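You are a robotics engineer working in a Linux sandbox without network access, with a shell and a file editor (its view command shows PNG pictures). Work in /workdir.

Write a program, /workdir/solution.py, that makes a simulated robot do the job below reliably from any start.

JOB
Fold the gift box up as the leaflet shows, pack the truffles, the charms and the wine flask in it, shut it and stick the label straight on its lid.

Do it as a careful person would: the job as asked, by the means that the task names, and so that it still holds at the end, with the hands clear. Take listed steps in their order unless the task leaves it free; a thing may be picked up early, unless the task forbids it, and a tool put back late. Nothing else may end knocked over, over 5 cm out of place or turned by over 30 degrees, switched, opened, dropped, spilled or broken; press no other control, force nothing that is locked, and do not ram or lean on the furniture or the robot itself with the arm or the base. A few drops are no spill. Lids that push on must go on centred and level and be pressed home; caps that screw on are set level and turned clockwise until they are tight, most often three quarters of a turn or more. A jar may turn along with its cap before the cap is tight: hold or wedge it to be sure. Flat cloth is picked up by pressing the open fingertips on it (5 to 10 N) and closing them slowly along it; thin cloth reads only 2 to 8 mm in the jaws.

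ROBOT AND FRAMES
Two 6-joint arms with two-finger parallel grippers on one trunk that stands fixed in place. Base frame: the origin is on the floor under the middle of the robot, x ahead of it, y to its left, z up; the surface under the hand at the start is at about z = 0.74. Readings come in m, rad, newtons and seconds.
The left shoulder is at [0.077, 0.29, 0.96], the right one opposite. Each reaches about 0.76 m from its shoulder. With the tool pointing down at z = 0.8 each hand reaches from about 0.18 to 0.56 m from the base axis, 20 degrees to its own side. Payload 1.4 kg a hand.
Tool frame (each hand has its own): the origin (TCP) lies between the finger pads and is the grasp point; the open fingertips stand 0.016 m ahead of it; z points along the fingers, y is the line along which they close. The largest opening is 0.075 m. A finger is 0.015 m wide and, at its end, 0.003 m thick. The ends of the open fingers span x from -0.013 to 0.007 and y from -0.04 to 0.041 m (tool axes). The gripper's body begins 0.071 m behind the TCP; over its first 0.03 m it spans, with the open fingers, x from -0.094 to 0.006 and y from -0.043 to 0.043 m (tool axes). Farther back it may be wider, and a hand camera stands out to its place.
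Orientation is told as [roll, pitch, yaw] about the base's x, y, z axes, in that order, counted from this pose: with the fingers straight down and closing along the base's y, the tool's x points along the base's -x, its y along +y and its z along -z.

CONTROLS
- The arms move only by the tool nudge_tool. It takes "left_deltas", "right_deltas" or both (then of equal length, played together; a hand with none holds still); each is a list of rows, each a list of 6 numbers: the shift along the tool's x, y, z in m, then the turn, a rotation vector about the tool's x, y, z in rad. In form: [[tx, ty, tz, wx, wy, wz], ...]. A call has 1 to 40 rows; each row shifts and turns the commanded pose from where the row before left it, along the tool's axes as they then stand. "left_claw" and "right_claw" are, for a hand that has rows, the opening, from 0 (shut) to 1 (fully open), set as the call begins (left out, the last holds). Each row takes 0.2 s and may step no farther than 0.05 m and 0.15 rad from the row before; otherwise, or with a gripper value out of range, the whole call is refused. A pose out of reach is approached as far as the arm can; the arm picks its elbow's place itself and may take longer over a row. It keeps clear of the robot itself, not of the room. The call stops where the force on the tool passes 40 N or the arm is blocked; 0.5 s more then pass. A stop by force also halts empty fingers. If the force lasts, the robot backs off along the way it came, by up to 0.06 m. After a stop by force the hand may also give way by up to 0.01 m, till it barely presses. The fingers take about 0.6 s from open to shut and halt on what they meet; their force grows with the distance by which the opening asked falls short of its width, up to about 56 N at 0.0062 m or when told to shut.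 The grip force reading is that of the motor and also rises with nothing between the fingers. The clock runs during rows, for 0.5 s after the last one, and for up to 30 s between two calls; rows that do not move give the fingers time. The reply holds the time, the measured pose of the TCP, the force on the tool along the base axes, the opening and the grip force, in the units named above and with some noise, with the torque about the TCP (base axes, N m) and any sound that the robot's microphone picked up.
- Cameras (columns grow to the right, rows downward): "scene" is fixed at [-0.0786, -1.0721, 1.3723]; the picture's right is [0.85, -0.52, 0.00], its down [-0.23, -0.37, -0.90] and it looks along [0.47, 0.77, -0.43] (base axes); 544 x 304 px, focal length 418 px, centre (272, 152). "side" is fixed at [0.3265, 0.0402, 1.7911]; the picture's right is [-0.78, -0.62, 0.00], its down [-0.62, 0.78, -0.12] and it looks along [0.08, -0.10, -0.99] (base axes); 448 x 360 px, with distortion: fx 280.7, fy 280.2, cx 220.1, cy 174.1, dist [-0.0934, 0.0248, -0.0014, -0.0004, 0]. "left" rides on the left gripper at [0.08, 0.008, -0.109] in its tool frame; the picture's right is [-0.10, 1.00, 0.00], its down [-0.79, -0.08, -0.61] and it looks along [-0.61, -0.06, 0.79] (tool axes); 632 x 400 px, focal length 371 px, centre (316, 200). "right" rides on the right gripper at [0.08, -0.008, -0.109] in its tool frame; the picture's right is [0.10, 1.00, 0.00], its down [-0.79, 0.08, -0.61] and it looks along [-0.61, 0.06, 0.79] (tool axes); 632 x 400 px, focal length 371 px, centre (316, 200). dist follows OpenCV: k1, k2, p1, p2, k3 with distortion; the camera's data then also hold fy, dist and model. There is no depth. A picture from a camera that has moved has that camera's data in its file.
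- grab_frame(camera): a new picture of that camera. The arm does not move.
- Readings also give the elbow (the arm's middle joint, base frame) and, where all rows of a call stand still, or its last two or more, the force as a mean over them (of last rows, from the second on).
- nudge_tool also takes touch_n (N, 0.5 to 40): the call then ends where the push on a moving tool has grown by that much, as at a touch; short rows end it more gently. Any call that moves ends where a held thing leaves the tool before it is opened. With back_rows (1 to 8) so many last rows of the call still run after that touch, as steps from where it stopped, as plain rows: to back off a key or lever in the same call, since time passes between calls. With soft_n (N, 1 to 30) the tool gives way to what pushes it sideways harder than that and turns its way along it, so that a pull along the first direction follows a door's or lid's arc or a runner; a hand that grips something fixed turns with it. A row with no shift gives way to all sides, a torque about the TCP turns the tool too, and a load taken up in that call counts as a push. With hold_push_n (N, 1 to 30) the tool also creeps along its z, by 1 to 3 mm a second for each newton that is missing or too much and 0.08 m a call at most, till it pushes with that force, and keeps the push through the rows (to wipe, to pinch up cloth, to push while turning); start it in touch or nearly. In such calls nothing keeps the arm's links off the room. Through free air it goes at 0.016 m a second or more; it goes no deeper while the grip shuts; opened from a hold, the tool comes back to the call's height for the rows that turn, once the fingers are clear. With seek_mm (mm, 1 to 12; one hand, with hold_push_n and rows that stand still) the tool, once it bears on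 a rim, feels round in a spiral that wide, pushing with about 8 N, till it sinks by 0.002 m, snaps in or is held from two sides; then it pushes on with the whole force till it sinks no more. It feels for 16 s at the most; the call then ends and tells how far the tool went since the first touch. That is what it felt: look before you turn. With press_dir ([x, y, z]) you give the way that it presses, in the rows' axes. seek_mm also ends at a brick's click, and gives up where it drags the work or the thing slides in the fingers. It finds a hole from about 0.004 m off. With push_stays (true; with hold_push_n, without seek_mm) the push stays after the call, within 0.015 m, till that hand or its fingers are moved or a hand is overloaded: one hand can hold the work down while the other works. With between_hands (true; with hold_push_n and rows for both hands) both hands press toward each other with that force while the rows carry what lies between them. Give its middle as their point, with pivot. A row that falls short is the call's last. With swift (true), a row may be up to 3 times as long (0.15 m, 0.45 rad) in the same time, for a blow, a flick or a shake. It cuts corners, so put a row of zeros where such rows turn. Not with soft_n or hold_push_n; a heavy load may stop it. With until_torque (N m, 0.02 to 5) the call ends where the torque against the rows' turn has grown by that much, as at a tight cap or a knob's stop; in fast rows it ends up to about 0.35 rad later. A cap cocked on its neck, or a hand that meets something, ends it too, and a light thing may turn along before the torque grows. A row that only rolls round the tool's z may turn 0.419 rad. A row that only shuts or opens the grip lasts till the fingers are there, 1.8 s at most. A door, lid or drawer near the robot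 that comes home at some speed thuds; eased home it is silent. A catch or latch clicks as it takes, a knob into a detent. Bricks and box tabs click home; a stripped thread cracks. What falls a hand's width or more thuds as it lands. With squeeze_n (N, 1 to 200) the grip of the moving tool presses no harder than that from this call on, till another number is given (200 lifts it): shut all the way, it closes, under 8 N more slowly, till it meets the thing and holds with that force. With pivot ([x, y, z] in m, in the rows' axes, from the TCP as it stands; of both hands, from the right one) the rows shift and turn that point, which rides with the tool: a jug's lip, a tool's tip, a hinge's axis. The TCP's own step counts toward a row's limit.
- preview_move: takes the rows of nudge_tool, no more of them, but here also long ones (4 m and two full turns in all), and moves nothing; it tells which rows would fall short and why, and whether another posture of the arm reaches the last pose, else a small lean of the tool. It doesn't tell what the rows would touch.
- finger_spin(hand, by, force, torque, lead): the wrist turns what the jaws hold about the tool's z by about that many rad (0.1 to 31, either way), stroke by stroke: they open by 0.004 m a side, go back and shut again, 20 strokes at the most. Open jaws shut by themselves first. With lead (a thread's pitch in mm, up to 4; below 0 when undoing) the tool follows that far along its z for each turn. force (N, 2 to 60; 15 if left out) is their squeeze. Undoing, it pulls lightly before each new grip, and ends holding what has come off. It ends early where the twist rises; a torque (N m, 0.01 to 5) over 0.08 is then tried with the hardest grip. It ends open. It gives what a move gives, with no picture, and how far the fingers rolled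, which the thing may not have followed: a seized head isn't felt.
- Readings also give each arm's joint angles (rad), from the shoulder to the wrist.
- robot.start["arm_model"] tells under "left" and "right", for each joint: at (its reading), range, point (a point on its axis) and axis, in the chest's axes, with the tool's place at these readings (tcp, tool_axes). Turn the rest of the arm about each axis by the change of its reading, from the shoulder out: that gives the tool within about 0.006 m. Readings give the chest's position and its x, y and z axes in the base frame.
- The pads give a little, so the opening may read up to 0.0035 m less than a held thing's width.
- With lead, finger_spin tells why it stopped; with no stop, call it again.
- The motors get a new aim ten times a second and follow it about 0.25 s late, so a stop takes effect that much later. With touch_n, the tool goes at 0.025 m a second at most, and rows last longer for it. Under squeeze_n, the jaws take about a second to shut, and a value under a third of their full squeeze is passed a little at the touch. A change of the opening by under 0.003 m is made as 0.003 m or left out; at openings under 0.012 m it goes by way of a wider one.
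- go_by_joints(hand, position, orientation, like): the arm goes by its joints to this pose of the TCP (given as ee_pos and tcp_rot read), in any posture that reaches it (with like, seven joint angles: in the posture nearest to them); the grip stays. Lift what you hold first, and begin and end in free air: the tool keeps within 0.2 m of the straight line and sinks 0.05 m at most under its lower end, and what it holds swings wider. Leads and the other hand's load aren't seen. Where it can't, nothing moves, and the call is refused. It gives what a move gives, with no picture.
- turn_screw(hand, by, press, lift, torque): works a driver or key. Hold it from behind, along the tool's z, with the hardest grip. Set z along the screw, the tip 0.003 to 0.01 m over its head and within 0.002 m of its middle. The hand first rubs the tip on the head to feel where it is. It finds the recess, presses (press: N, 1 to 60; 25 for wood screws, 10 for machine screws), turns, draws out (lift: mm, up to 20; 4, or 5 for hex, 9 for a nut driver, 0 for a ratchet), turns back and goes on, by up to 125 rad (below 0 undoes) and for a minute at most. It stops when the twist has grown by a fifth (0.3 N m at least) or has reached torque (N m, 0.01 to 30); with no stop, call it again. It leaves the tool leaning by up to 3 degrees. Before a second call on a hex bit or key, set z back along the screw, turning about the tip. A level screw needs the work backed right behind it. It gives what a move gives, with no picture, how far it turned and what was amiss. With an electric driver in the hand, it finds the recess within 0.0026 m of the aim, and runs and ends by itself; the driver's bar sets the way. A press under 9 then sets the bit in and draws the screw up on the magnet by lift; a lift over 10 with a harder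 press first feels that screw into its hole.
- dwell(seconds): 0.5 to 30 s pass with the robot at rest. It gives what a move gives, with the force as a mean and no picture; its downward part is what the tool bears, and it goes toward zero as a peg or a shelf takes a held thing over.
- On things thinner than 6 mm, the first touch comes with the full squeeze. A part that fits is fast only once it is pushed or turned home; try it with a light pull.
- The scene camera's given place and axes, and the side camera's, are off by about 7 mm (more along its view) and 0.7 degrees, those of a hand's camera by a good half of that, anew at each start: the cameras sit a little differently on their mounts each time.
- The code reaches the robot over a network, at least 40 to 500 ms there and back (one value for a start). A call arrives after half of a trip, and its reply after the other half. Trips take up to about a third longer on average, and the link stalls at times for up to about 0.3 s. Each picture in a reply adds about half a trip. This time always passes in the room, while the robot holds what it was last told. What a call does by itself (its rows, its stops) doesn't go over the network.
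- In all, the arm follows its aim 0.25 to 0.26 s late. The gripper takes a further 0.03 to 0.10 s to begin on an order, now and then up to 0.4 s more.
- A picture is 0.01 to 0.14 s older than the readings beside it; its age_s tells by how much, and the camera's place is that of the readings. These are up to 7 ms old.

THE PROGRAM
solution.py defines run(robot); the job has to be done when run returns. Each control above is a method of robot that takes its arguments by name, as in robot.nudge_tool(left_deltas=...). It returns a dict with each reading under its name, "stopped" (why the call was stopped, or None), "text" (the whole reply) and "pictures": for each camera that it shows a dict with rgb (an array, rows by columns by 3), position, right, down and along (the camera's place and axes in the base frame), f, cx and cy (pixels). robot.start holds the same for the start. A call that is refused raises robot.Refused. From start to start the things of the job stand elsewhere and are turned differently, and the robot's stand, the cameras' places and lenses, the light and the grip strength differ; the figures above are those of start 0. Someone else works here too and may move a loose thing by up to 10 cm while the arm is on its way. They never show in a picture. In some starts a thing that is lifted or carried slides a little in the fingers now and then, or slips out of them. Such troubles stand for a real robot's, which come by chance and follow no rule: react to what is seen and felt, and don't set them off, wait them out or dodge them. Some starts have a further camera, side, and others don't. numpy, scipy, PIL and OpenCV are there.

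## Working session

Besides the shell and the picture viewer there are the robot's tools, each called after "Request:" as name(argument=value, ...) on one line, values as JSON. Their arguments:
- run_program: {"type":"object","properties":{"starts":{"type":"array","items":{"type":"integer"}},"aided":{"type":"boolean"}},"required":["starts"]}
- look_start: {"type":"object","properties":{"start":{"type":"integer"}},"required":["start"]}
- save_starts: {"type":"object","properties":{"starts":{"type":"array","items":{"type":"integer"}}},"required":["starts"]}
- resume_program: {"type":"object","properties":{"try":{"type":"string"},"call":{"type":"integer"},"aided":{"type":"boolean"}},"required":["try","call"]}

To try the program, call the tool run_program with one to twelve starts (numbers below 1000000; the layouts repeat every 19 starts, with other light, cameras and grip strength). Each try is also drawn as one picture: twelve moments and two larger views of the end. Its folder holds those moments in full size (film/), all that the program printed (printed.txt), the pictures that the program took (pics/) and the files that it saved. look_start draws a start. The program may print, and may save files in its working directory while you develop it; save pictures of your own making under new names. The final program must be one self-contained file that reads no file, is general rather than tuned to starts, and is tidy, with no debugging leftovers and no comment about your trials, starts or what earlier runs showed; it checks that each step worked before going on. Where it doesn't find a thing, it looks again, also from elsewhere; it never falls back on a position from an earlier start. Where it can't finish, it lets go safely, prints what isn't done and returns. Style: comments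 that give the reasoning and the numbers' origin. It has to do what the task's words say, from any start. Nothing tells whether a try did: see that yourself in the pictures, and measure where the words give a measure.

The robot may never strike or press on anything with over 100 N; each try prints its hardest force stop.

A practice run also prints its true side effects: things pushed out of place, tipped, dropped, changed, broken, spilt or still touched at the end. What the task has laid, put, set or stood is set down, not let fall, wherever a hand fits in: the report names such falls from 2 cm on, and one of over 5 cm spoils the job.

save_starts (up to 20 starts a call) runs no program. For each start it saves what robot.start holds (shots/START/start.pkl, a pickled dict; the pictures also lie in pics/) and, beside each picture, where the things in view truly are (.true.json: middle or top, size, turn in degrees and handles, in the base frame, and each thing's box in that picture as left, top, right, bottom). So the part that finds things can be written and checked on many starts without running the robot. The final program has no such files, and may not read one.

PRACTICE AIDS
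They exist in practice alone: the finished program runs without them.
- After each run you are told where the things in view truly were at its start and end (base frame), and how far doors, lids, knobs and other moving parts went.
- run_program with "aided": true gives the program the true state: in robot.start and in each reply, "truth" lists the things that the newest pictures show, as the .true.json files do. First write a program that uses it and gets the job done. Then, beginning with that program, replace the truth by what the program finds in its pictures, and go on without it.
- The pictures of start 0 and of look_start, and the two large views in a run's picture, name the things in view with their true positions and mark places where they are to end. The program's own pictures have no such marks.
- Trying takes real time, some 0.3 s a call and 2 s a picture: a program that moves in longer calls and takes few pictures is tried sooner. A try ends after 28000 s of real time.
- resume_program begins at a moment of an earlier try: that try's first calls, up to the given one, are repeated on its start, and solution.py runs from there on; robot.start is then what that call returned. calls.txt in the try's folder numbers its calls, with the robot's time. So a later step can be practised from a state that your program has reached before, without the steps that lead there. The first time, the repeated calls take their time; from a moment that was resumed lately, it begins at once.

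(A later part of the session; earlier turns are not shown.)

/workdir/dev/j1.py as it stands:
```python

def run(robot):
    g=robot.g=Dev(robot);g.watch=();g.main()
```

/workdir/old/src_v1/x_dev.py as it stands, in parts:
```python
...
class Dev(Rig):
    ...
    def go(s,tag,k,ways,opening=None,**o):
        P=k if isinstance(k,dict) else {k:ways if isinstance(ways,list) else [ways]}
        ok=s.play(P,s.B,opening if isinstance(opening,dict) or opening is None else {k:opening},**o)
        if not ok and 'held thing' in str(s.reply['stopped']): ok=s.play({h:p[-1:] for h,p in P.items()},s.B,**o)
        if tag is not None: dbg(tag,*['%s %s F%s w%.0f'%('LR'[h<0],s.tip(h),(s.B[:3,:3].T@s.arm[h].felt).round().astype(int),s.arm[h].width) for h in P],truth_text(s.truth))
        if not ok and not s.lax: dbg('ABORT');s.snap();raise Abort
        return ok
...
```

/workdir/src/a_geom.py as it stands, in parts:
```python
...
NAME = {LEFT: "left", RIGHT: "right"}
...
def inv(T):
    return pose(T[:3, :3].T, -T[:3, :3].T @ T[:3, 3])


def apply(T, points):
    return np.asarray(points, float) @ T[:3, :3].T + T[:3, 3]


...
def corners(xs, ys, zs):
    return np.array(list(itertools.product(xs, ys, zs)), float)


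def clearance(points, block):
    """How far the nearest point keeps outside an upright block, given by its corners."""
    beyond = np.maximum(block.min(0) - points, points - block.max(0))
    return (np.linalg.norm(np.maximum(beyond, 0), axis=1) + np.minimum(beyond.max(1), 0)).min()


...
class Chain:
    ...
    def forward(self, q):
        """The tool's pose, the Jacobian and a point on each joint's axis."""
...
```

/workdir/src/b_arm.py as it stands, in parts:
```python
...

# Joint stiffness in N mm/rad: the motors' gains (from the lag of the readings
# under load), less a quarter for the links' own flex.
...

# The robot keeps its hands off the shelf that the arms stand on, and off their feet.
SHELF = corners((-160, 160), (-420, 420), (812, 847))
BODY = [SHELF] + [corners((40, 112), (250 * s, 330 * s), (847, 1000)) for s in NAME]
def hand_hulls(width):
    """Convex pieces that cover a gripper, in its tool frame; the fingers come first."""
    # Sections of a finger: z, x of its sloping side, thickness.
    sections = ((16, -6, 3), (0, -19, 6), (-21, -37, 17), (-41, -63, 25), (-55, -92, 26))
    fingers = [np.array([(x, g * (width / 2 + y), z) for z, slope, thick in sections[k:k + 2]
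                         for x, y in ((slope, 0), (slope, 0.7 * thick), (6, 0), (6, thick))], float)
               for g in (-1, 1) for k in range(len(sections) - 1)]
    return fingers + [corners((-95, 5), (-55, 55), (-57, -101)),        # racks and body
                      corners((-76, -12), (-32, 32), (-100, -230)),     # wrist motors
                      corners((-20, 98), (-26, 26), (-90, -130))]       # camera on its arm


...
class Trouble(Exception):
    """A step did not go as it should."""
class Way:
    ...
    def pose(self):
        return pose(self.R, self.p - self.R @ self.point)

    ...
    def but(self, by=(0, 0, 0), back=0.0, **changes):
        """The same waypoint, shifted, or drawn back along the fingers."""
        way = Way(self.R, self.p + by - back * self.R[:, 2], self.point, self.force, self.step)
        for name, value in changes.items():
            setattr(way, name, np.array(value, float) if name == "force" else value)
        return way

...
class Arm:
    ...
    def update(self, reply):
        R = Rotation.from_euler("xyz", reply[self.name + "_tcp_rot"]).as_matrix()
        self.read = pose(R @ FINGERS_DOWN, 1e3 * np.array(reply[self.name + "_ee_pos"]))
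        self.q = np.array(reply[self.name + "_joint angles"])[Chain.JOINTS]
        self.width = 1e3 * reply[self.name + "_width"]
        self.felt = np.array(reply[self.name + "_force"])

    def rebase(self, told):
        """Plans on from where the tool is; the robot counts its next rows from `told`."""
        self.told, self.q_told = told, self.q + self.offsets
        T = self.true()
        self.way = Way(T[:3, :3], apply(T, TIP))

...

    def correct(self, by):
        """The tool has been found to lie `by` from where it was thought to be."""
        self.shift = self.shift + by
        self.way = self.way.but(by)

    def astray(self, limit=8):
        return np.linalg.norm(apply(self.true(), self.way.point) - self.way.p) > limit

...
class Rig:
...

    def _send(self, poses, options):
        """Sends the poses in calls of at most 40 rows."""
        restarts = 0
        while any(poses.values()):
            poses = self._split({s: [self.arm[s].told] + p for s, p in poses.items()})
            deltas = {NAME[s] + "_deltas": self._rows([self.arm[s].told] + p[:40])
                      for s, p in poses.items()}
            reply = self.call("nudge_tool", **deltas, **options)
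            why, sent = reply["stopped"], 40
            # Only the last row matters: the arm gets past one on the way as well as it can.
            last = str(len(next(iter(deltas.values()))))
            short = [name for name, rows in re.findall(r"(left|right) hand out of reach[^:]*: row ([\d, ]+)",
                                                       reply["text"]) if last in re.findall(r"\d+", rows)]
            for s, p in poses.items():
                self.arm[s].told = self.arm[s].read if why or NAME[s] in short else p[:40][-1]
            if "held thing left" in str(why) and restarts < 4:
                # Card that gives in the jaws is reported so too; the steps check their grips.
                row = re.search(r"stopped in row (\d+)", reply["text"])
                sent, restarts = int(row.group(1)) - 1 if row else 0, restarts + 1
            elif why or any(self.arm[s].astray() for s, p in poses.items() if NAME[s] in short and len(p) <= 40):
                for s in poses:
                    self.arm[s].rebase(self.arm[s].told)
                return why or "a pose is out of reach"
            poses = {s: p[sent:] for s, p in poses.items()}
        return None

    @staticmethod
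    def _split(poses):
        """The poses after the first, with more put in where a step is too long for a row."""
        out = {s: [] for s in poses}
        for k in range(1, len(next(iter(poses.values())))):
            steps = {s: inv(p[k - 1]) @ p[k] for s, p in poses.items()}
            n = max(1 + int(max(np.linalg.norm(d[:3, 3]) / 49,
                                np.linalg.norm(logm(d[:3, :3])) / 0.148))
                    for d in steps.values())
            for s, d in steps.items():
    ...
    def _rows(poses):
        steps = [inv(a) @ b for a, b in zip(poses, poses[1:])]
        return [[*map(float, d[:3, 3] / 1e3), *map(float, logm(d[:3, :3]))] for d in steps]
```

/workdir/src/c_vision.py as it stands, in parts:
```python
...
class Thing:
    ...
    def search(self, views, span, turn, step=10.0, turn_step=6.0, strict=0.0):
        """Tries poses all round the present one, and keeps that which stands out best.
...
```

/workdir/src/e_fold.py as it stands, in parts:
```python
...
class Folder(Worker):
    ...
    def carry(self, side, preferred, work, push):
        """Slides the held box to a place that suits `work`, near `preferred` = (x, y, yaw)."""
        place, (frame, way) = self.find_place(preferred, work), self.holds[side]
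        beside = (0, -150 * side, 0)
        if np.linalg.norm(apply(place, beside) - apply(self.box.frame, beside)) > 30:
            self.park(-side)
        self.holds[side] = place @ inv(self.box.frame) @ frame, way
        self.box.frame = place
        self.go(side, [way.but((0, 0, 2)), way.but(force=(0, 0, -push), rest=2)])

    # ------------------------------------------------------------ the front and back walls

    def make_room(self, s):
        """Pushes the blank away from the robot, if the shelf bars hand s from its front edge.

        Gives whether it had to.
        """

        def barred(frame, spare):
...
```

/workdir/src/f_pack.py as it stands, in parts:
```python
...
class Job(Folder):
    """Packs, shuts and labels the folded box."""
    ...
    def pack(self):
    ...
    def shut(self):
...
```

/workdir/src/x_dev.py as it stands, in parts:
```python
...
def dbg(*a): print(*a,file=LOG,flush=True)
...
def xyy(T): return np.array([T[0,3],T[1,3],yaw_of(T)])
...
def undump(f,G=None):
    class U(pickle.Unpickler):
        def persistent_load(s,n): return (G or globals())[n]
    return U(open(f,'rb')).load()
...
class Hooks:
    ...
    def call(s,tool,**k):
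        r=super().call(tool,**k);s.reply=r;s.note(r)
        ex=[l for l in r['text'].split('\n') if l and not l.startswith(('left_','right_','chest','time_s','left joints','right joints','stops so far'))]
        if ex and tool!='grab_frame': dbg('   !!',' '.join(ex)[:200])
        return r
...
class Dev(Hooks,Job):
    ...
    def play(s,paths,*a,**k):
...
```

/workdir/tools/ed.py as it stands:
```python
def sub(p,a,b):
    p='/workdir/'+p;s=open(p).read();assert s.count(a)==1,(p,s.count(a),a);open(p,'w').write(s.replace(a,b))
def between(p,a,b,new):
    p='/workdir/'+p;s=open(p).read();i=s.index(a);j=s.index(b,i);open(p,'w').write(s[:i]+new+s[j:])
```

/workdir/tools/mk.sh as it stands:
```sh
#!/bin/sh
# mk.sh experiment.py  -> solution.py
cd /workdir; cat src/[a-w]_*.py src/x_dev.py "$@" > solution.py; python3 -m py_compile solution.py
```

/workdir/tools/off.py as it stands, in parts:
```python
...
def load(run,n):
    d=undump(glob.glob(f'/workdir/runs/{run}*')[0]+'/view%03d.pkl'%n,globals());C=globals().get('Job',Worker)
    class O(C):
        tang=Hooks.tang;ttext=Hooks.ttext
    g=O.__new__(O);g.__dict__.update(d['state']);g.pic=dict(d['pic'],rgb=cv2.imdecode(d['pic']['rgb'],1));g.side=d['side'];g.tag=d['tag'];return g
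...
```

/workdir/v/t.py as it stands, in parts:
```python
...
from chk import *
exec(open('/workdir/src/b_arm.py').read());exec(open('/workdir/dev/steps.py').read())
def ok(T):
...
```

```bash
cd /workdir; grep -a "label frame\|!!" runs/115_start102/dbg.txt | cut -c1-150; grep -a -n "!!" runs/112_start103/dbg.txt | cut -c1-420; cat src/x_dev.py | sed -n 1,128p | cut -c1-220
```

```text
   in label frame [-16.2   0.9  12.6] 0.1 [0.7, 0.3, 0.2] [0.0, 0.03, 0.04]
   in label frame [-22.7   0.6   8.8] 0.1 [1.6, -1.1, -1.7] [-0.02, 0.03, 0.03]
   in label frame [-21.0   1.0  10.8] 54.5 [1.4, -0.5, 0.9] [0.0, -0.03, -0.02]
   in label frame [19.8  0.5 87.9] 54.8 [-1.8, 0.1, -0.9] [0.01, -0.05, -0.01]
16:   !! left hand out of reach, approached as far as the arm can: row 6 (row 6: the arm would meet the robot's body; short by 0.006 m and 0.017 rad)
40:   !! heard: click, click
55:   !! right hand out of reach, approached as far as the arm can: row 6 (row 6: the arm would meet the other arm; short by 0.007 m and 0.0 rad)
56:   !! heard: click, click
61:   !! left hand out of reach, approached as far as the arm can: row 3 (row 3: the arm would meet the robot's body; short by 0.014 m and 0.07 rad)
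68:   !! the left forearm leant on something, up to 9 N
90:   !! left hand out of reach, approached as far as the arm can: row 4 (row 4: the arm would meet the robot's body; short by 0.004 m and 0.017 rad)

import pickle,sys,io,time
np.set_printoptions(precision=1,floatmode='fixed',suppress=True,linewidth=170)
LOG=open('dbg.txt','w')
def dbg(*a): print(*a,file=LOG,flush=True)
SHORT={'front wall':('F','front'),'back wall':('B','back'),'lid':('L','lid'),'tuck flap':('T','tuck')}
for s_ in NAME:
    for n_,k_,p_ in(('front ear','fe','front ear'),('back ear','be','back ear'),('outer wall','o','outer'),('wall top','t','top'),('inner wall','i','inner'),('lid wing','w','wing')): SHORT[NAME[s_]+' '+n_]=(NAME[s_][0]+k
CODE={v[1]:v[0] for v in SHORT.values()}
def xyy(T): return np.array([T[0,3],T[1,3],yaw_of(T)])
def tframe(t,z=TABLE_Z): return planar(t['centre'][0]*1e3,t['centre'][1]*1e3,(t['yaw']+270)%360-180,z)
class _P(pickle.Pickler):
    def persistent_id(s,o):
        if (isinstance(o,type) or type(o).__name__=='function') and globals().get(getattr(o,'__name__',None)) is o: return o.__name__
def dump(o,f): _P(open(f,'wb')).dump(o)
def undump(f,G=None):
    class U(pickle.Unpickler):
        def persistent_load(s,n): return (G or globals())[n]
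    return U(open(f,'rb')).load()
def jpg(p): return dict(p,rgb=cv2.imencode('.png',np.asarray(p['rgb']))[1])
class Hooks:
    base=0;nview=0;keep=True
    def init_dev(s): s.truth={};s.note(s.robot.start)
    def note(s,r):
        for t in r.get('truth') or []: s.truth[t['name']]=dict(t,seen=r.get('time_s'))
        s.now=r.get('time_s') or getattr(s,'now',0)
    def tang(s): return {SHORT[n[9:]][1]:t['now'] for n,t in s.truth.items() if n[9:] in SHORT}
    def ttext(s):
        old={SHORT[n[9:]][1] for n,t in s.truth.items() if n[9:] in SHORT and (t['seen'] or 0)<s.now-.01};o=['%s%s%.0f'%(CODE[k],'=~'[k in old],v) for k,v in s.tang().items() if abs(v)>1.9];t=s.truth.get('gift box')
        if 'back' in old and t:
            for h in NAME:
                e=s.truth.get('gift box %s back ear'%NAME[h])
                if e and ('back ear',h) not in old:
                    p=apply(inv(tframe(t)),1e3*np.array(e['centre']));B=np.arange(30,100,.5);o.append('b=%.0f'%B[np.abs(56.5+36.2*cosd(B)-25.4*sind(e['now'])*sind(B)-p[0]).argmin()]);break
        return ' '.join(sorted(o))+(' box(%.0f %.0f y%.0f t%.0f)'%(*xyy(tframe(t)),t['tilt']) if t else '')
    def call(s,tool,**k):
        r=super().call(tool,**k);s.reply=r;s.note(r)
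        ex=[l for l in r['text'].split('\n') if l and not l.startswith(('left_','right_','chest','time_s','left joints','right joints','stops so far'))]
        if ex and tool!='grab_frame': dbg('   !!',' '.join(ex)[:200])
        return r
    def view(s,side,picture=None,doubt=None,screened=True):
        name=NAME.get(side,'scene')
        if not picture: r=s.robot.grab_frame(camera=name);s.note(r);picture=r['pictures'][name]
        if s.keep: s.nview+=1;dump(dict(side=side,pic=jpg(picture),state=s.state(),tag=getattr(s,'stage','')),'view%03d.pkl'%s.nview)
        return super().view(side,picture,doubt,screened)
    def state(s): return {k:v for k,v in s.__dict__.items() if k not in('robot','reply','watch','split')}
    def save(s,name):
        dump(s.state(),name+'.pkl');dbg('SAVED',name,'call',s.base+s.robot._n-1,'t=%.0f'%s.now)

def sh(a):
    return ' '.join('LR'[x<0] if x in(1,-1) and isinstance(x,int) else x if isinstance(x,str) else CODE.get(x,'') if isinstance(x,tuple) and isinstance(x[0],str) else '' for x in a if not isinstance(x,(dict,np.ndarray,Wa
def traced(name):
    def f(s,*a,**k):
        if 'both' in s.__dict__: return getattr(super(Dev,s),name)(*a,**k)
        old=getattr(s,'stage','');s.stage=name;c=s.base+s.robot._n-1
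        if s.keep: dump(s.state(),'c%d.pkl'%c)
        try: r=getattr(super(Dev,s),name)(*a,**k)
        except Trouble as t: dbg('%.0f c%d'%(s.now,c),name,sh(a),'TROUBLE',t,'|',s.ttext());raise
        finally: s.stage=old
        if name not in s.quiet: dbg('%.0f c%d'%(s.now,c),name,sh(a),'|',s.ttext())
        return r
    return f
class Dev(Hooks,Job):
    quiet=()
    def __init__(s,robot,state=None,base=0):
        if state:
            s.__dict__.update(undump('/workdir/runs/'+state+'.pkl'));s.robot=robot;s.base=base;s.note(robot.start)
        else: Job.__init__(s,robot);s.init_dev()
    def err(s,thing,name,mod=360,turn=0):
        t=s.truth.get(name)
        if not t: return ''
        e=xyy(thing.frame)-xyy(tframe(t));e[2]=(e[2]+turn+mod/2)%mod-mod/2;return '%s e(%.1f %.1f y%.1f)'%(name[-5:],*e)
    def aerr(s):
        T=s.tang();return ' '.join('%s%+.0f'%(CODE[k],s.box.angles.get(k,0)-v) for k,v in T.items() if abs(s.box.angles.get(k,0)-v)>2.5)
    def look(s,side,*a,**k):
        r=super().look(side,*a,**k);dbg('    look','LR'[side<0],'v%d q%.2f'%(s.nview-1,getattr(s,'q_',0)),s.err(s.box,'gift box')[5:],s.aerr(),'sh',s.arm[side].shift);return r
    watch=()
    split=()
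    def play(s,paths,*a,**k):
        if s.stage in s.split and len(paths)==1 and len(next(iter(paths.values())))>1:
            (h,W),=paths.items()
            for w in W:
                r=s.play({h:[w]},*a,**k)
                if r: break
            return r
        r=super().play(paths,*a,**k)
        if s.stage in s.watch:
            o=[]
            for h in paths:
                A=s.arm[h];F=inv(s.frame(h));o.append('%s %s>%s F%s w%.0f'%('LR'[h<0],apply(F,A.way.p).round().astype(int),apply(F@A.true(),A.way.point).round().astype(int),A.felt.round().astype(int),A.width))
            dbg('      c%d'%(s.base+s.robot._n-1),*o,'|',s.ttext())
        return r
    stage=''
    def settle(s,side,way,frame,opening=None):
        a=s.arm[side];s.go(side,[way.but(rest=SETTLE)],opening,frame);d=np.linalg.norm(a.read[:3,3]-a.told[:3,3])
        if d>2.5: dbg('    settle off %.1f'%d)
        if d>4: a.rebase(a.read)
    def match(s,views,*a):
        r=super().match(views,*a);s.q_=np.concatenate([s.box.edges(v,3)[4] for v in views]).mean() if hasattr(views[0],'T') else 1
        if not r: dbg('    nomatch v%d %.2f'%(s.nview-1,s.q_))
        return r
    def calibrate(s):
        super().calibrate();dbg('%.0f cal'%s.now,s.err(s.box,'gift box'),*[np.degrees(a.offsets) for a in s.arm.values()])
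    def survey(s):
        super().survey();dbg('%.0f survey'%s.now,s.err(s.tray,'gift tray',180),s.err(s.feeder,'label feeder',90))
    def find_item(s,item):
        r=super().find_item(item);n=[k for k,v in s.goods.items() if v is item][0];dbg('    item v%d'%s.nview,s.err(item,n,180,90*(n=='wine flask')));return r
    def lg(s,*a): dbg('    ',*a,'v%d'%s.nview,np.round(getattr(s,'sc',0),2).tolist())
    def has_moved(s,views):
        b=copy.copy(s.box);q=b.fit([copy.copy(v) for v in views],(8,3),reaches=(8,6,4,3,3));r=super().has_moved(views)
        if r or q<.85: dbg('    moved',r,'v%d %.2f'%(s.nview,q),(xyy(b.frame)-xyy(s.box.frame)).round())
        return r
    def label_on_lid(s):
        r=super().label_on_lid();t=s.truth.get('label');dbg('    onlid v%d'%s.nview,xyy(r),'true',xyy(inv(tframe(s.truth['gift box']))@tframe(t)) if t else '');return r
    def lies_in_box(s,*a):
        r=super().lies_in_box(*a);s.lg('inbox',r);return r
    def aim_label(s,R):
        r=super().aim_label(R);s.lg('aimed',s.lab,xyy(inv(s.box.frame@LABEL_PLACE)@r));return r
    def find_label(s):
        super().find_label();dbg('    label v%d'%s.nview,s.err(s.label,'label',180),'sh',s.arm[-1].shift)
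    def main(s,first=0,last=99):
        for k,(what,step) in list(enumerate(s.steps()))[first:last+1]:
            try: step()
            except (Trouble,s.robot.Refused) as t: print('STOP',what,t);dbg('STOP',what,t);return False
            s.save('s%d'%(k+1))
        if last>=99: s.stand_back()
        dbg('END',s.ttext(),*[(n,t['centre'],t['yaw'],t['tilt']) for n,t in s.truth.items() if n in('truffles','charms','wine flask','label')]);return True
for n_ in 'make_room lift_front flip fold_back_ear fold_front_ear raise_flap pinch_wall overfold_front set_front take_lid roll_wall lock_wall seat_wall carry pack_item fold_wing fold_tuck close_lid peel_label lay_label p
```

```bash
cd /workdir; sed -n '56,70p;88,93p' runs/112_start103/dbg.txt | sed 's/|.*box(/| box(/' | cut -c1-220; ls runs/112_start103/*.pkl | grep -v view | xargs -n1 basename | tr '\n' ' '; cat tools/off.py | head -30 | cut -c1-200
```

```text
   !! heard: click, click
532 c195 lock_wall R | box(322 40 y-1 t0)
546 c206 seat_wall L | box(322 40 y-1 t0)
567 c215 seat_wall R | box(323 43 y-1 t0)
SAVED s5 call 219 t=570
   !! left hand out of reach, approached as far as the arm can: row 3 (row 3: the arm would meet the robot's body; short by 0.014 m and 0.07 rad)
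574 c219 carry L   | box(332 29 y7 t0)
    settle off 64.6
    look L v54 q0.95  e(7.8 4.4 y2.3) rt-3 li+3 lt-3 ri+4 sh [-0.1  0.1  1.2]
    settle off 4.5
    settle off 4.5
    item v58 ffles e(-1.9 12.4 y1.2)
   !! the left forearm leant on something, up to 9 N
    settle off 4.6
     inbox True v60 [0.83, 1.0, 67.0]
    settle off 2.5
    look L v75 q0.97  e(7.5 7.8 y1.3) rt-3 li+3 ri+4 sh [-0.2  2.7  1.3]
   !! left hand out of reach, approached as far as the arm can: row 4 (row 4: the arm would meet the robot's body; short by 0.004 m and 0.017 rad)
741 c291 carry L   | box(335 1 y9 t0)
    settle off 18.5
    look R v77 q0.96  e(7.4 10.7 y1.2) rt-3 lt-3 ri+4 sh [ 0.2 -1.1  0.2]
c104.pkl c111.pkl c120.pkl c125.pkl c142.pkl c146.pkl c151.pkl c158.pkl c163.pkl c170.pkl c177.pkl c186.pkl c190.pkl c195.pkl c206.pkl c215.pkl c219.pkl c224.pkl c244.pkl c264.pkl c291.pkl c296.pkl c312.pkl c319.pkl c334.pkl c35.pkl c351.pkl c364.pkl c370.pkl c39.pkl c58.pkl c63.pkl c77.pkl c92.pkl c97.pkl s1.pkl s2.pkl s3.pkl s4.pkl s5.pkl s6.pkl s7.pkl s8.pkl """offline access to saved views: from off import *"""
import sys,os,glob,json,time
os.makedirs('/tmp/fake',exist_ok=True);os.chdir('/tmp/fake')
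exec(''.join(open(f).read() for f in sorted(glob.glob('/workdir/src/[a-x]_*.py'))));os.chdir('/workdir')
def load(run,n):
    d=undump(glob.glob(f'/workdir/runs/{run}*')[0]+'/view%03d.pkl'%n,globals());C=globals().get('Job',Worker)
    class O(C):
        tang=Hooks.tang;ttext=Hooks.ttext
    g=O.__new__(O);g.__dict__.update(d['state']);g.pic=dict(d['pic'],rgb=cv2.imdecode(d['pic']['rgb'],1));g.side=d['side'];g.tag=d['tag'];return g
def overlay(v,things,text='',sc=.6,reach=3):
    im=np.clip(v.rgb,0,255).astype('u1')[...,::-1].copy();im[v.hidden>0]//=2;im=cv2.resize(im,None,fx=sc,fy=sc,interpolation=cv2.INTER_AREA if sc<1 else cv2.INTER_CUBIC)
    for t in things:
        _,P,n,e,ok=t.edges(v,reach)
        for u,o in zip(((v.project(P)+.5)*sc).astype(int),ok):
            if 0<=u[0]<im.shape[1] and 0<=u[1]<im.shape[0]: im[u[1]:u[1]+2,u[0]:u[0]+2]=(0,255,0) if o else(255,255,0)
    cv2.putText(im,text,(3,14),0,.45,(0,0,0),3);cv2.putText(im,text,(3,14),0,.45,(0,255,255),1);return im
def sheet(ims,cols=4,out='/workdir/v/a.png'):
    h=max(i.shape[0] for i in ims);w=max(i.shape[1] for i in ims);ims=[np.pad(i,((0,h-i.shape[0]),(0,w-i.shape[1]),(0,0))) for i in ims];ims+=[ims[0]*0]*(-len(ims)%cols)
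    cv2.imwrite(out,np.vstack([np.hstack(ims[i:i+cols]) for i in range(0,len(ims),cols)]))
```

```bash
cd /workdir; cat runs/1*/dbg.txt runs/09*/dbg.txt runs/08*/dbg.txt | grep -a "out of reach" | sed 's/short by.*//; s/.*can: //' | sort | uniq -c | sort -rn | head -30; grep -a "^ *22[01]\b" runs/112_start103/calls.txt | cut -c1-300; sed -n '219,223p' runs/112_start103/calls.txt | cut -c1-200
```

```text
      3 row 6 (row 6: joint 4 at its end (1 is at the shoulder); 
      3 row 10 (row 10: the arm would meet the robot's body; 
      2 row 3 (row 3: the arm would meet the robot's body; 
      2 row 10 (row 10: joint 4 at its end (1 is at the shoulder); 
      1 row 9 (row 9: joint 4 at its end (1 is at the shoulder); 
      1 row 6 (row 6: the arm would meet the robot's body; 
      1 row 6 (row 6: the arm would meet the other arm; 
      1 row 5 (row 5: the arm would meet the robot's body; 
      1 row 4 (row 4: the arm would meet the robot's body; 
      1 row 2 (row 2: the arm would meet the other arm; 
      1 row 15 (row 15: the arm would meet the robot's body; 
      1 177 c77 set_front  TROUBLE a pose is out of reach | B~38 F=138 L~15 b=52 lfe=-5 rfe=-5 box(323 -74 y-6 t0)
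220 572.4 s nudge_tool
221 574.0 s nudge_tool
219 569.7 s nudge_tool
220 572.4 s nudge_tool
221 574.0 s nudge_tool
222 575.4 s nudge_tool
223 578.5 s nudge_tool
```

```bash
cd /workdir; grep -a -A2 "out of reach, app" runs/1*/dbg.txt runs/09*/dbg.txt runs/08*/dbg.txt | sed 's/out of reach, approached as far as the arm can//; s/|.*//; s/runs.//; s/.dbg.txt//' | cut -c1-170 | head -60; grep -n "reach" tools/fake.py | head
```

```text
105_start68:   !! left hand : row 15 (row 15: the arm would meet the robot's body; short by 0.007 m and 0.052 rad)
105_start68-   !! stopped in row 12 (left hand): the force on the tool passed its limit at 47 N (the readings are from after the stop); the commanded pose is now the meas
105_start68-834 c365 close_lid  TROUBLE stopped in row 12 (left hand): the force on the tool passed its limit at 47 N (the readings are from after the stop); the commande
--
109_start80:   !! left hand : row 5 (row 5: the arm would meet the robot's body; short by 0.011 m and 0.052 rad)
109_start80-707 c323 carry L   
109_start80-    look R v85 q0.93  e(-4.4 -0.4 y-0.3) lt-3 rt-3 ri+4 sh [ 0.2 -1.2 -2.7]
--
112_start103:   !! left hand : row 6 (row 6: the arm would meet the robot's body; short by 0.006 m and 0.017 rad)
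112_start103-211 c77 overfold_front  
112_start103-    settle off 8.9
--
112_start103:   !! right hand : row 6 (row 6: the arm would meet the other arm; short by 0.007 m and 0.0 rad)
112_start103-   !! heard: click, click
112_start103-532 c195 lock_wall R 
--
112_start103:   !! left hand : row 3 (row 3: the arm would meet the robot's body; short by 0.014 m and 0.07 rad)
112_start103-574 c219 carry L   
112_start103-    settle off 64.6
--
112_start103:   !! left hand : row 4 (row 4: the arm would meet the robot's body; short by 0.004 m and 0.017 rad)
112_start103-741 c291 carry L   
112_start103-    settle off 18.5
--
112_start105:   !! left hand : row 10 (row 10: the arm would meet the robot's body; short by 0.005 m and 0.0 rad)
112_start105-85 c39 make_room L TROUBLE the fingers don't find the table 
112_start105-85 c35 lift_front  TROUBLE the fingers don't find the table 
112_start105:   !! left hand : row 6 (row 6: joint 4 at its end (1 is at the shoulder); short by 0.007 m and 0.0 rad)
112_start105-    settle off 30.5
112_start105-    look L v24 q0.93  e(-8.2 -6.0 y-2.2)  sh [-0.8  0.1  0.5]
112_start105:   !! left hand : row 10 (row 10: the arm would meet the robot's body; short by 0.007 m and 0.0 rad)
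112_start105-104 c51 make_room L TROUBLE the fingers don't find the table 
112_start105-104 c47 lift_front  TROUBLE the fingers don't find the table 
112_start105:   !! left hand : row 6 (row 6: joint 4 at its end (1 is at the shoulder); short by 0.006 m and 0.0 rad)
112_start105-    settle off 39.6
112_start105-    look L v26 q0.93  e(-8.3 -6.1 y-2.2)  sh [-0.6 -0.1  0.3]
112_start105:   !! left hand : row 10 (row 10: the arm would meet the robot's body; short by 0.008 m and 0.0 rad)
112_start105-124 c63 make_room L TROUBLE the fingers don't find the table 
112_start105-124 c59 lift_front  TROUBLE the fingers don't find the table 
112_start105:   !! left hand : row 6 (row 6: joint 4 at its end (1 is at the shoulder); short by 0.009 m and 0.0 rad)
112_start105-STOP raising the front and back walls raising the front wall: the fingers don't find the table
--
094_start7:   !! right hand : row 2 (row 2: the arm would meet the other arm; short by 0.013 m and 0.017 rad)
094_start7-      c186 R [-26 -68  38]>[-33 -76  41] F[-2 -1  3] w55 
094_start7-      c187 R [-26 -75  38]>[-31 -78  40] F[0 2 0] w40 
--
097_start28:   !! right hand : row 10 (row 10: joint 4 at its end (1 is at the shoulder); short by 0.007 m and 0.0 rad)
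097_start28-177 c77 set_front  TROUBLE a pose is out of reach 
097_start28:   !! right hand : row 10 (row 10: joint 4 at its end (1 is at the shoulder); short by 0.008 m and 0.0 rad)
097_start28-    nomatch v30 0.69
097_start28-    nomatch v32 0.56
--
097_start28:   !! right hand : row 9 (row 9: joint 4 at its end (1 is at the shoulder); short by 0.007 m and 0.0 rad)
--
087_start7:   !! left hand : row 3 (row 3: the arm would meet the robot's body; short by 0.005 m and 0.052 rad)
087_start7-      c159 L [-73  56  42]>[-67  58  43] F[-5  5 22] w2 
087_start7-      c160 R [-36 -97  63]>[-30 -98  62] F[ 4 -2 12] w75 
27:            if s.miss[h]>1: o.append(('reach'+'LR'[h<0],-s.miss[h]))
```

```bash
cd /workdir; cat > /tmp/t1.py <<'E'
import sys;sys.path.insert(0,'/workdir/tools')
from off import *
def st(f):
    g=Job.__new__(Job);g.__dict__.update(undump('/workdir/runs/'+f+'.pkl',globals()));return g
def near(A,T):
    o=[]
    for h in hand_hulls(10):
        P=apply(T,np.vstack([(a+b)/2 for a,b in itertools.combinations_with_replacement(h,2)]));o.append(min(clearance(P,b) for b in BODY))
    return np.round(o[-3:])
for f,n in(('112_start103/c219','112_start103/c224'),('112_start103/c291','112_start103/c296')):
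    g=st(f);A=g.arm[1];fr,way=g.holds[1];print(f,xyy(g.box.frame),'read',near(A,A.read),'told',near(A,A.told))
    def send(poses,opt):
        if 1 in poses:
            for T in poses[1]: print('   ',T[:3,3].round(),near(A,T))
            raise SystemExit
    g._send=send
    try:
        if '219' in f: g.pack()
        else:
            g.look=g.go=g.take_wall=lambda*a,**k:None
            oc=g.carry
            def cc(*a): del g.go,g.look,g.take_wall;oc(*a)
            g.carry=cc;g.shut()
    except SystemExit: print(xyy(g.box.frame))
E
python3 /tmp/t1.py
```

```text
112_start103/c219 [330.6  56.6   0.7] read [106.0 124.0  14.0] told [105.0 122.0  12.0]
    [293.0 122.0 764.0] [ 99.0 119.0   9.0]
    [292.0 109.0 765.0] [ 95.0 115.0   7.0]
    [291.0  95.0 766.0] [ 90.0 112.0   6.0]
    [290.0  81.0 767.0] [ 85.0 109.0   6.0]
    [289.0  67.0 768.0] [ 81.0 106.0   6.0]
    [288.0  53.0 769.0] [ 77.0 103.0   7.0]
    [286.0  56.0 764.0] [ 75.0 101.0   5.0]
    [286.0  56.0 764.0] [ 75.0 101.0   5.0]
    [286.0  56.0 764.0] [ 75.0 101.0   5.0]
[359.1  -0.1  26.8]
112_start103/c291 [345.5  30.8  14.3] read [ 90.0 112.0   7.0] told [ 88.0 110.0   5.0]
    [292.0  90.0 765.0] [ 92.0 114.0   7.0]
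    [294.0  77.0 768.0] [ 96.0 117.0   9.0]
    [291.0  80.0 764.0] [ 93.0 114.0   6.0]
    [288.0  84.0 760.0] [ 91.0 112.0   4.0]
    [288.0  84.0 760.0] [ 91.0 112.0   4.0]
    [288.0  84.0 760.0] [ 91.0 112.0   4.0]
[340.6   5.7   9.5]
```

```bash
cd /workdir; PYTHONPATH=tools python3 - <<'E'
from ed import *
sub('src/b_arm.py','corners((-20, 98), (-26, 26), (-90, -130))]       # camera on its arm','corners((-20, 103), (-28, 28), (-87, -132))]      # camera on its arm')
between('src/b_arm.py','# Joint stiffness in N mm/rad','# The robot keeps its hands','''# The motors' gains in N mm/rad, from the lag of the readings under load. The joints are a
# quarter softer than that, for the links' own flex.
GAINS = 1e3 * np.array([300, 330, 400, 17, 14, 10.0])
STIFFNESS = 0.75 * GAINS

''')
sub('src/b_arm.py','''        self.felt = np.array(reply[self.name + "_force"])
''','''        self.felt = np.array(reply[self.name + "_force"])
        self.moment = 1e3 * np.array(reply[self.name + "_moment"])
''')
sub('src/b_arm.py','''    def correct(self, by):''','''    def motors_aim(self):
        """Where the robot aims the tool, to judge by the motors' torque."""
        T, jacobian = self.chain.forward(self.q)
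        q = self.q - jacobian.T @ np.r_[self.felt, self.moment] / GAINS
        return self.chain.forward(q)[0] @ inv(T) @ self.read

    def correct(self, by):''')
between('src/b_arm.py','    def _send(self, poses, options):','    @staticmethod\n    def _split','''    def _send(self, poses, options):
        """Sends the poses in calls of at most 40 rows, and takes up a call that has ended early."""
        restarts, fell_short = 0, {}
        while any(poses.values()):
            poses = self._split({s: [self.arm[s].told] + p for s, p in poses.items()})
            deltas = {NAME[s] + "_deltas": self._rows([self.arm[s].told] + p[:40])
                      for s, p in poses.items()}
            reply = self.call("nudge_tool", **deltas, **options)
            why, text = reply["stopped"], reply["text"]
            fell_short = dict(re.findall(r"(left|right) hand out of reach[^:]*: row (\\d+)", text))
            sent = min([40, *map(int, fell_short.values())])
            restarts += bool(why or fell_short)
            for s, p in poses.items():
                arm = self.arm[s]
                arm.told = arm.read if why else arm.motors_aim() if arm.name in fell_short else p[:sent][-1]
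            if "held thing left" in str(why) and restarts < 6:
                # Card that gives in the jaws is reported so too; the steps check their grips.
                row = re.search(r"stopped in row (\\d+)", text)
                sent = int(row.group(1)) - 1 if row else 0
            elif why or restarts > 10:
                break
            elif fell_short and sent < len(p):      # the arm may get past that row farther on
                sent = min(sent + restarts, len(p) - 1)
            poses = {s: p[sent:] for s, p in poses.items()}
        if not (why or any(self.arm[s].astray() for s in poses if NAME[s] in fell_short)):
            return None
        for s in poses:
            self.arm[s].rebase(self.arm[s].told)
        return why or "a pose is out of reach"

''')
between('src/e_fold.py','        self.holds[side] = place @ inv','    # ------------------------------------------------------------ the front and back walls','''        for ahead in (0, 10, 20):       # the shelf may bar the hand sooner than was thought
            self.box.frame, last = pose(None, (ahead, 0, 0)) @ place, self.box.frame
            frame = self.box.frame @ inv(last) @ frame
            self.holds[side] = frame, way
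            with contextlib.suppress(Trouble):
                return self.go(side, [way.but((0, 0, 2)), way.but(force=(0, 0, -push), rest=2)])
        raise Trouble("the box can't be moved to where it is needed")

''')
sub('src/x_dev.py',"        if ex and tool!='grab_frame'","        if ex and tool!='grab_frame'")
E
sed -n 1,60p tools/fake.py | cut -c1-210; cat tools/fakeall.sh
```

```text
"""kinematic stand-in for the robot: python3 tools/fake.py layout... ; runs solution.py's run()"""
import sys,os,pickle,json,glob,gc
sys.path.insert(0,'/workdir/tools');import chk
D_='/tmp/fake'+os.environ.get('FD','');os.makedirs(D_,exist_ok=True);os.chdir(D_);exec(open(os.environ.get('SOL','/workdir/solution.py')).read())
HP=[chk.handpts(10*i+5)[::5] for i in range(8)]
XL=open(os.environ.get('SOL','/workdir/solution.py')).read().split('import pickle,sys')[0].count('\n')
class Fake:
    class Refused(Exception): pass
    def __init__(s,k):
        s.start=d=pickle.load(open(f'/workdir/shots/{k}/start.pkl','rb'));s._n=1;s.t=0;s.k=k
        s.T={t['name']:t for f in glob.glob(f'/workdir/shots/{k}/pics/*.true.json') for t in json.load(open(f))['things']};s.T.update({n:t for n,t in json.load(open('/workdir/v/layouts.json'))[str(k)].items() i
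        s.arm={h:Arm(h,d) for h in NAME};s.cmd={h:a.read for h,a in s.arm.items()};s.q={h:a.q for h,a in s.arm.items()};s.w={h:75. for h in NAME}
        s.X={h:inv(a.read)@camera_pose(d['pictures'][a.name]) for h,a in s.arm.items()};s.box=Thing(PANELS,red_card,CARD,False);s.box.frame=tframe(s.T['gift box']);s.make();s.row=lambda:None;s.off={h:np.random.
    def make(s):
        s.things=[];s.text='';s.g=None;s.bad={};s.places=[]
        def add(t,f,c): t.frame=f;s.things.append((t,c))
        add(Thing.block((270,150),grey,(0,12)),tframe(s.T['truffles']),(150,150,150))
        L=tframe(s.T['label'],815);add(Thing.block((120,118),grey,(0,75)),L@inv(LABEL_ON_FEEDER),(130,130,130));add(Thing.block((80,70),white,(0,.2)),L,(240,240,240))
        for (n,t),c in zip(make_goods().items(),((50,30,25),(30,140,150),(200,160,40))): add(t,tframe(s.T[n])@pose(turn_z(-90*(n=='wine flask'))),c)
    def audit(s):
        s.na=getattr(s,'na',0)+1
        if s.na%2: return
        g=s.g;C={h:chk.ctl(h,s.cmd[h]) for h in NAME};o=[]
        d=chk.ctld(C[1],C[-1])
        if d<0: o.append(('arms',d))
        for h in NAME:
            if s.miss[h]>1: o.append(('reach'+'LR'[h<0],-s.miss[h]))
            H=apply(s.cmd[h],hand_points(round(s.w[h])));d=min(clearance(H,b) for b in BODY)+(7 if g.__dict__.get('stage')=='lift_front' else -2)
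            if d<0: o.append(('shelf'+'LR'[h<0],d))
            E=s.arm[h].chain.forward(s.q[h]+s.off[h])[0];H=apply(E,HP[int(s.w[h]//10)]);H[:,2]+=max(0,740-H[:,2].min())
            d=[546,495,578,570,449,458,454,530,532,486,578,523,532,468,657,458,660,410,615][s.k]+25-H[:,1].max()
            if d<0: o.append(('wall',d))
            for (t,_),n in zip(s.things[:2],('tray','feeder')):
                L=apply(inv(t.frame),H);d=99 if getattr(g,'stage','')=='x' else np.max(np.c_[np.abs(L[:,:2])-t.outline['body'].max(0)[:2],L[:,2]-t.heights[1]],axis=1).min()-2
                if d<0 and (n,getattr(g,'stage','')) not in(('tray','pack_item'),('feeder','peel_label')): o.append((n+'LR'[h<0],d))
        s.flag(o)
    def flag(s,o):
        for n,d in o:
            k=(getattr(s.g,'stage',''),n)
            if d<s.bad.get(k,(0,))[0]:
                f=sys._getframe();ls=[]
                while f:
                    if f.f_code.co_filename=='<string>' and f.f_code.co_name not in('f','call','_send','<listcomp>','settle','grip','play','both','go','attempt','main','run') and f.f_lineno<XL: ls.append('%s:%d
                    f=f.f_back
                s.bad[k]=(d,'/'.join(ls[:1+(ls[0][:4] in('look','touc','hold','carr','take','aim:','park','let_'))]))
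    def reply(s):
        s._n+=1;r=dict(stopped=None,text=s.text,time_s=s.t,truth=s.start['truth'])
        for h,n in NAME.items():
            T=s.arm[h].chain.forward(s.q[h])[0];r.update({n+'_tcp_rot':Rotation.from_matrix(T[:3,:3]@FINGERS_DOWN.T).as_euler('xyz'),n+'_ee_pos':T[:3,3]/1e3,n+'_joint angles':np.insert(s.q[h],2,0),n+'_width':s.
        return r
    def nudge_tool(s,**k):
        H=[h for h in NAME if NAME[h]+'_deltas' in k];n=len(k[NAME[H[0]]+'_deltas']);assert 0<n<=40;json.dumps(k)
        for h in NAME:
            if NAME[h]+'_claw' in k: assert h in H;s.w[h]=75*k[NAME[h]+'_claw']
        s.text='heard: click' if k.get('squeeze_n')==16 and len(k.get('left_deltas',k.get('right_deltas')))>5 else ''
        if k.get('squeeze_n')==30: s.w[1]=48
        s.miss={h:0 for h in NAME}
        for i in range(n):
            for h in H:
                r=np.array(k[NAME[h]+'_deltas'][i]);assert np.linalg.norm(r[:3])<=.05 and np.linalg.norm(r[3:])<=.15,r
#!/bin/sh
cd /workdir; export OMP_NUM_THREADS=1 OPENBLAS_NUM_THREADS=1
(python3 tools/fake.py 0 1 2 3 4 5 6 7 8 > /tmp/f1.txt 2>&1 &  FD=2 python3 tools/fake.py 9 10 11 12 13 14 15 16 17 18 > /tmp/f2.txt 2>&1; wait); cat /tmp/f1.txt /tmp/f2.txt | cut -c1-260
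```

```bash
cd /workdir; sed -i "s/n+'_width':s\./n+'_moment':[0,0,0],n+'_width':s./" tools/fake.py; PYTHONPATH=tools python3 - <<'E'
from ed import *
sub('src/x_dev.py',"        if ex and tool!='grab_frame': dbg('   !!',' '.join(ex)[:200])","        if ex and tool!='grab_frame': dbg('   !!',' '.join(ex).replace('out of reach, approached as far as the arm can','')[:200])")
sub('src/x_dev.py',"        r=super().play(paths,*a,**k)\n","""        r=super().play(paths,*a,**k)
        if s.base+s.robot._n<130:
            for h in paths: A=s.arm[h];print(h,(A.motors_aim()-A.told)[:3,3],(A.read-A.told)[:3,3],A.felt,file=open('aim.txt','a'))
""")
E
tools/mk.sh dev/j1.py; export OMP_NUM_THREADS=1; (python3 tools/fake.py 10 > /tmp/f1.txt 2>&1 & FD=2 python3 tools/fake.py 8 > /tmp/f2.txt 2>&1; wait); cat /tmp/f1.txt /tmp/f2.txt | cut -c1-260
```

```text
Traceback (most recent call last):
  File "/workdir/tools/fake.py", line 114, in <module>
    for k in sys.argv[1:]: r=CUR[0]=Fake(int(k));run(r);print(k,'t=%.0f'%r.t,*r.places,getattr(r.g,'lab',''),'\n    ',' '.join('%s%d@%s'%(a[1],*b) for a,b in r.bad.items() if b[0]<=-1),flush=True)
                                                 ~~~^^^
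  File "<string>", line 2209, in run
  File "<string>", line 2201, in main
  File "<string>", line 2044, in prepare
  File "<string>", line 2181, in calibrate
  File "/workdir/tools/fake.py", line 88, in cal
    g.park(1,-1)
    ~~~~~~^^^^^^
  File "<string>", line 867, in park
  File "<string>", line 858, in both
  File "<string>", line 2164, in play
  File "<string>", line 302, in motors_aim
ValueError: too many values to unpack (expected 2)
Traceback (most recent call last):
  File "/workdir/tools/fake.py", line 114, in <module>
    for k in sys.argv[1:]: r=CUR[0]=Fake(int(k));run(r);print(k,'t=%.0f'%r.t,*r.places,getattr(r.g,'lab',''),'\n    ',' '.join('%s%d@%s'%(a[1],*b) for a,b in r.bad.items() if b[0]<=-1),flush=True)
                                                 ~~~^^^
  File "<string>", line 2209, in run
  File "<string>", line 2201, in main
  File "<string>", line 2044, in prepare
  File "<string>", line 2181, in calibrate
  File "/workdir/tools/fake.py", line 88, in cal
    g.park(1,-1)
    ~~~~~~^^^^^^
  File "<string>", line 867, in park
  File "<string>", line 858, in both
  File "<string>", line 2164, in play
  File "<string>", line 302, in motors_aim
ValueError: too many values to unpack (expected 2)
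```

```bash
cd /workdir; sed -n '/^class Chain/,/^# ---/p' src/a_geom.py | head -60; sed -n 75,114p tools/fake.py | cut -c1-200
```

```text
class Chain:
    """One arm's kinematics, from the model that the robot gives at the start."""
    JOINTS = [0, 1, 3, 4, 5, 6]         # the third of the seven readings is a dummy

    def __init__(self, model, chest):
        self.at = np.array(model["at"])[self.JOINTS]
        self.range = np.array(model["range"])[self.JOINTS]
        self.points = apply(chest, 1e3 * np.array(model["point"])[self.JOINTS])
        axes = np.array(model["axis"])[self.JOINTS] @ chest[:3, :3].T
        self.axes = axes / np.linalg.norm(axes, axis=1)[:, None]
        R = Rotation.from_matrix(np.array(model["tool_axes"]).T).as_matrix()
        self.tool = chest @ pose(R, 1e3 * np.array(model["tcp"]))

    def forward(self, q):
        """The tool's pose, the Jacobian and a point on each joint's axis."""
        T, axes, points = np.eye(4), [], []
        for axis, point, angle in zip(self.axes, self.points, q - self.at):
            axes.append(T[:3, :3] @ axis)
            points.append(apply(T, point))
            R = expm(axis * angle)
            T = T @ pose(R, point - R @ point)
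        T, axes, points = T @ self.tool, np.array(axes), np.array(points)
        return T, np.vstack([np.cross(axes, T[:3, 3] - points).T, axes.T]), points

    def inverse(self, goal, q):
        """Joint angles for a pose, searched from q, and what is left over in mm.

        Where the joints' ranges don't allow both, the place goes before the attitude.
        """
        scale, (low, high) = np.array([1, 1, 1, 70, 70, 70.0]), self.range.T
        trial, least, damping = np.clip(q, low, high), np.inf, 10.0
        for _ in range(40):
            T, slopes, _ = self.forward(trial)
            error = scale * np.r_[goal[:3, 3] - T[:3, 3], logm(goal[:3, :3] @ T[:3, :3].T)]
            if error @ error < least:
                q, J, e, least = trial, slopes * scale[:, None], error, error @ error
                damping = max(damping / 5, 10)
            else:
                damping *= 20
            # A joint that is driven against its stop is left out of the step.
            free = np.ones(6, bool)
            for _ in range(2):
                step = np.linalg.solve((J * free).T @ (J * free) + damping * np.eye(6), (J * free).T @ e)
                free &= ~np.where(step > 0, q >= high, q <= low)
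            if np.abs(step).max() < 5e-5:
                break
            trial = np.clip(q + step * min(1, 0.4 / np.abs(step).max()), low, high)
        return q, np.linalg.norm(e * (1, 1, 1, 4, 4, 4))


# ---------------------------------------------------------------- the box blank
        for t,c in s.things[1:3]: im[t.cover(v)>0]=c
        im[v.hidden>0]=40;p['rgb']=im
        return dict(pictures={camera:p},text='',stopped=None)
CUR=[0];_cm=Arm.command
def cm(a,way):
    r=_cm(a,way);T=pose(None,a.shift)@a.chain.forward(a.q_told)[0];G_=way.pose();s=CUR[0]
    s.flag([('pos'+'LR'[a.side<0],1-np.linalg.norm(T[:3,3]-G_[:3,3])),('rot'+'LR'[a.side<0],1-np.degrees(np.linalg.norm(logm(T[:3,:3].T@G_[:3,:3]))))]);return r
Arm.command=cm
if not os.environ.get('VIS'):
    class V0: pass
    def cal(g):
        r=g.robot;g.box.frame=r.box.frame
        for h,a in g.arm.items(): a.offsets=r.off[h].copy();a.rebase(a.told)
        g.park(1,-1)
    def surv(g): r=g.robot;g.tray.frame,g.feeder.frame=r.things[0][0].frame,r.things[1][0].frame;g.screens=g.feeder.hulls();x=np.vstack(g.box.hulls())[:,0];g.room=[min(x.min(),np.vstack(g.tray.hulls()
    tch=Worker.touch
    def touch(g,s,*a,**k): tch(g,s,*a,**k);g.arm[s].shift[:]=0
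    Worker.touch=touch;Worker.pinches=lambda g,h:g.arm[h].width<14
    al=Job.aim_label;ast=Arm.astray;Arm.astray=lambda a,limit=8:limit<13 and ast(a,limit)
    def aiml(g,R):
        g.stage='x';r=al(g,R);g.stage='';return r
    Job.aim_label=aiml;lo=Job.label_on_lid
    def lol(g):
        g.stage='x';r=lo(g);g.stage='';return r
    Job.label_on_lid=lol
    def view(g,side,*a,**k):
        v=V0();v.T=np.eye(4);v.hide=lambda *a:0;v.pivot=apply(g.arm[side or 1].true(),TIP);G[0]=g;return v
    G=[0];Worker.calibrate=cal;Worker.survey=surv;Hooks.view=view
    def srch(t,*a,**k):
        g=G[0];r=g.robot
        for (u,_),w in zip(r.things,[g.tray,g.feeder,g.label,*g.goods.values()]):
            if w is t and not(t is g.label and g.stage=='x'): t.frame=u.frame.copy()
        return 1
    Thing.edges=lambda *a:[np.ones(60)]*5;Thing.search=srch;Thing.fit=lambda *a,**k:1;Thing.measure=lambda *a:0
    fp=Worker.find_place
    def fp2(g,*a): f=fp(g,*a);g.robot.places.append('%d,%d,%d'%tuple(xyy(f).round()));return f
    Worker.find_place=fp2
if __name__=='__main__':
    Hooks.keep=False
    for k in sys.argv[1:]: r=CUR[0]=Fake(int(k));run(r);print(k,'t=%.0f'%r.t,*r.places,getattr(r.g,'lab',''),'\n    ',' '.join('%s%d@%s'%(a[1],*b) for a,b in r.bad.items() if b[0]<=-1),flush=True)
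```

```bash
cd /workdir; sed -i 's/T, jacobian = self.chain.forward(self.q)/T, jacobian, _ = self.chain.forward(self.q)/' src/b_arm.py; tools/mk.sh dev/j1.py; export OMP_NUM_THREADS=1; (python3 tools/fake.py 10 > /tmp/f1.txt 2>&1 & FD=2 python3 tools/fake.py 8 > /tmp/f2.txt 2>&1; wait); cat /tmp/f1.txt /tmp/f2.txt | cut -c1-260
```

```text
10 t=757 320,-28,0 329,-67,1 330,0,0 331,51,0 358,-4,27 350,-10,17 ([0.0, 0.0], 52, 12, -1) 
     
8 t=730 320,-43,0 329,-75,-2 330,0,0 330,50,0 358,-11,27 344,8,10 ([0.0, 0.0], 52, 0, 1) 
     
```

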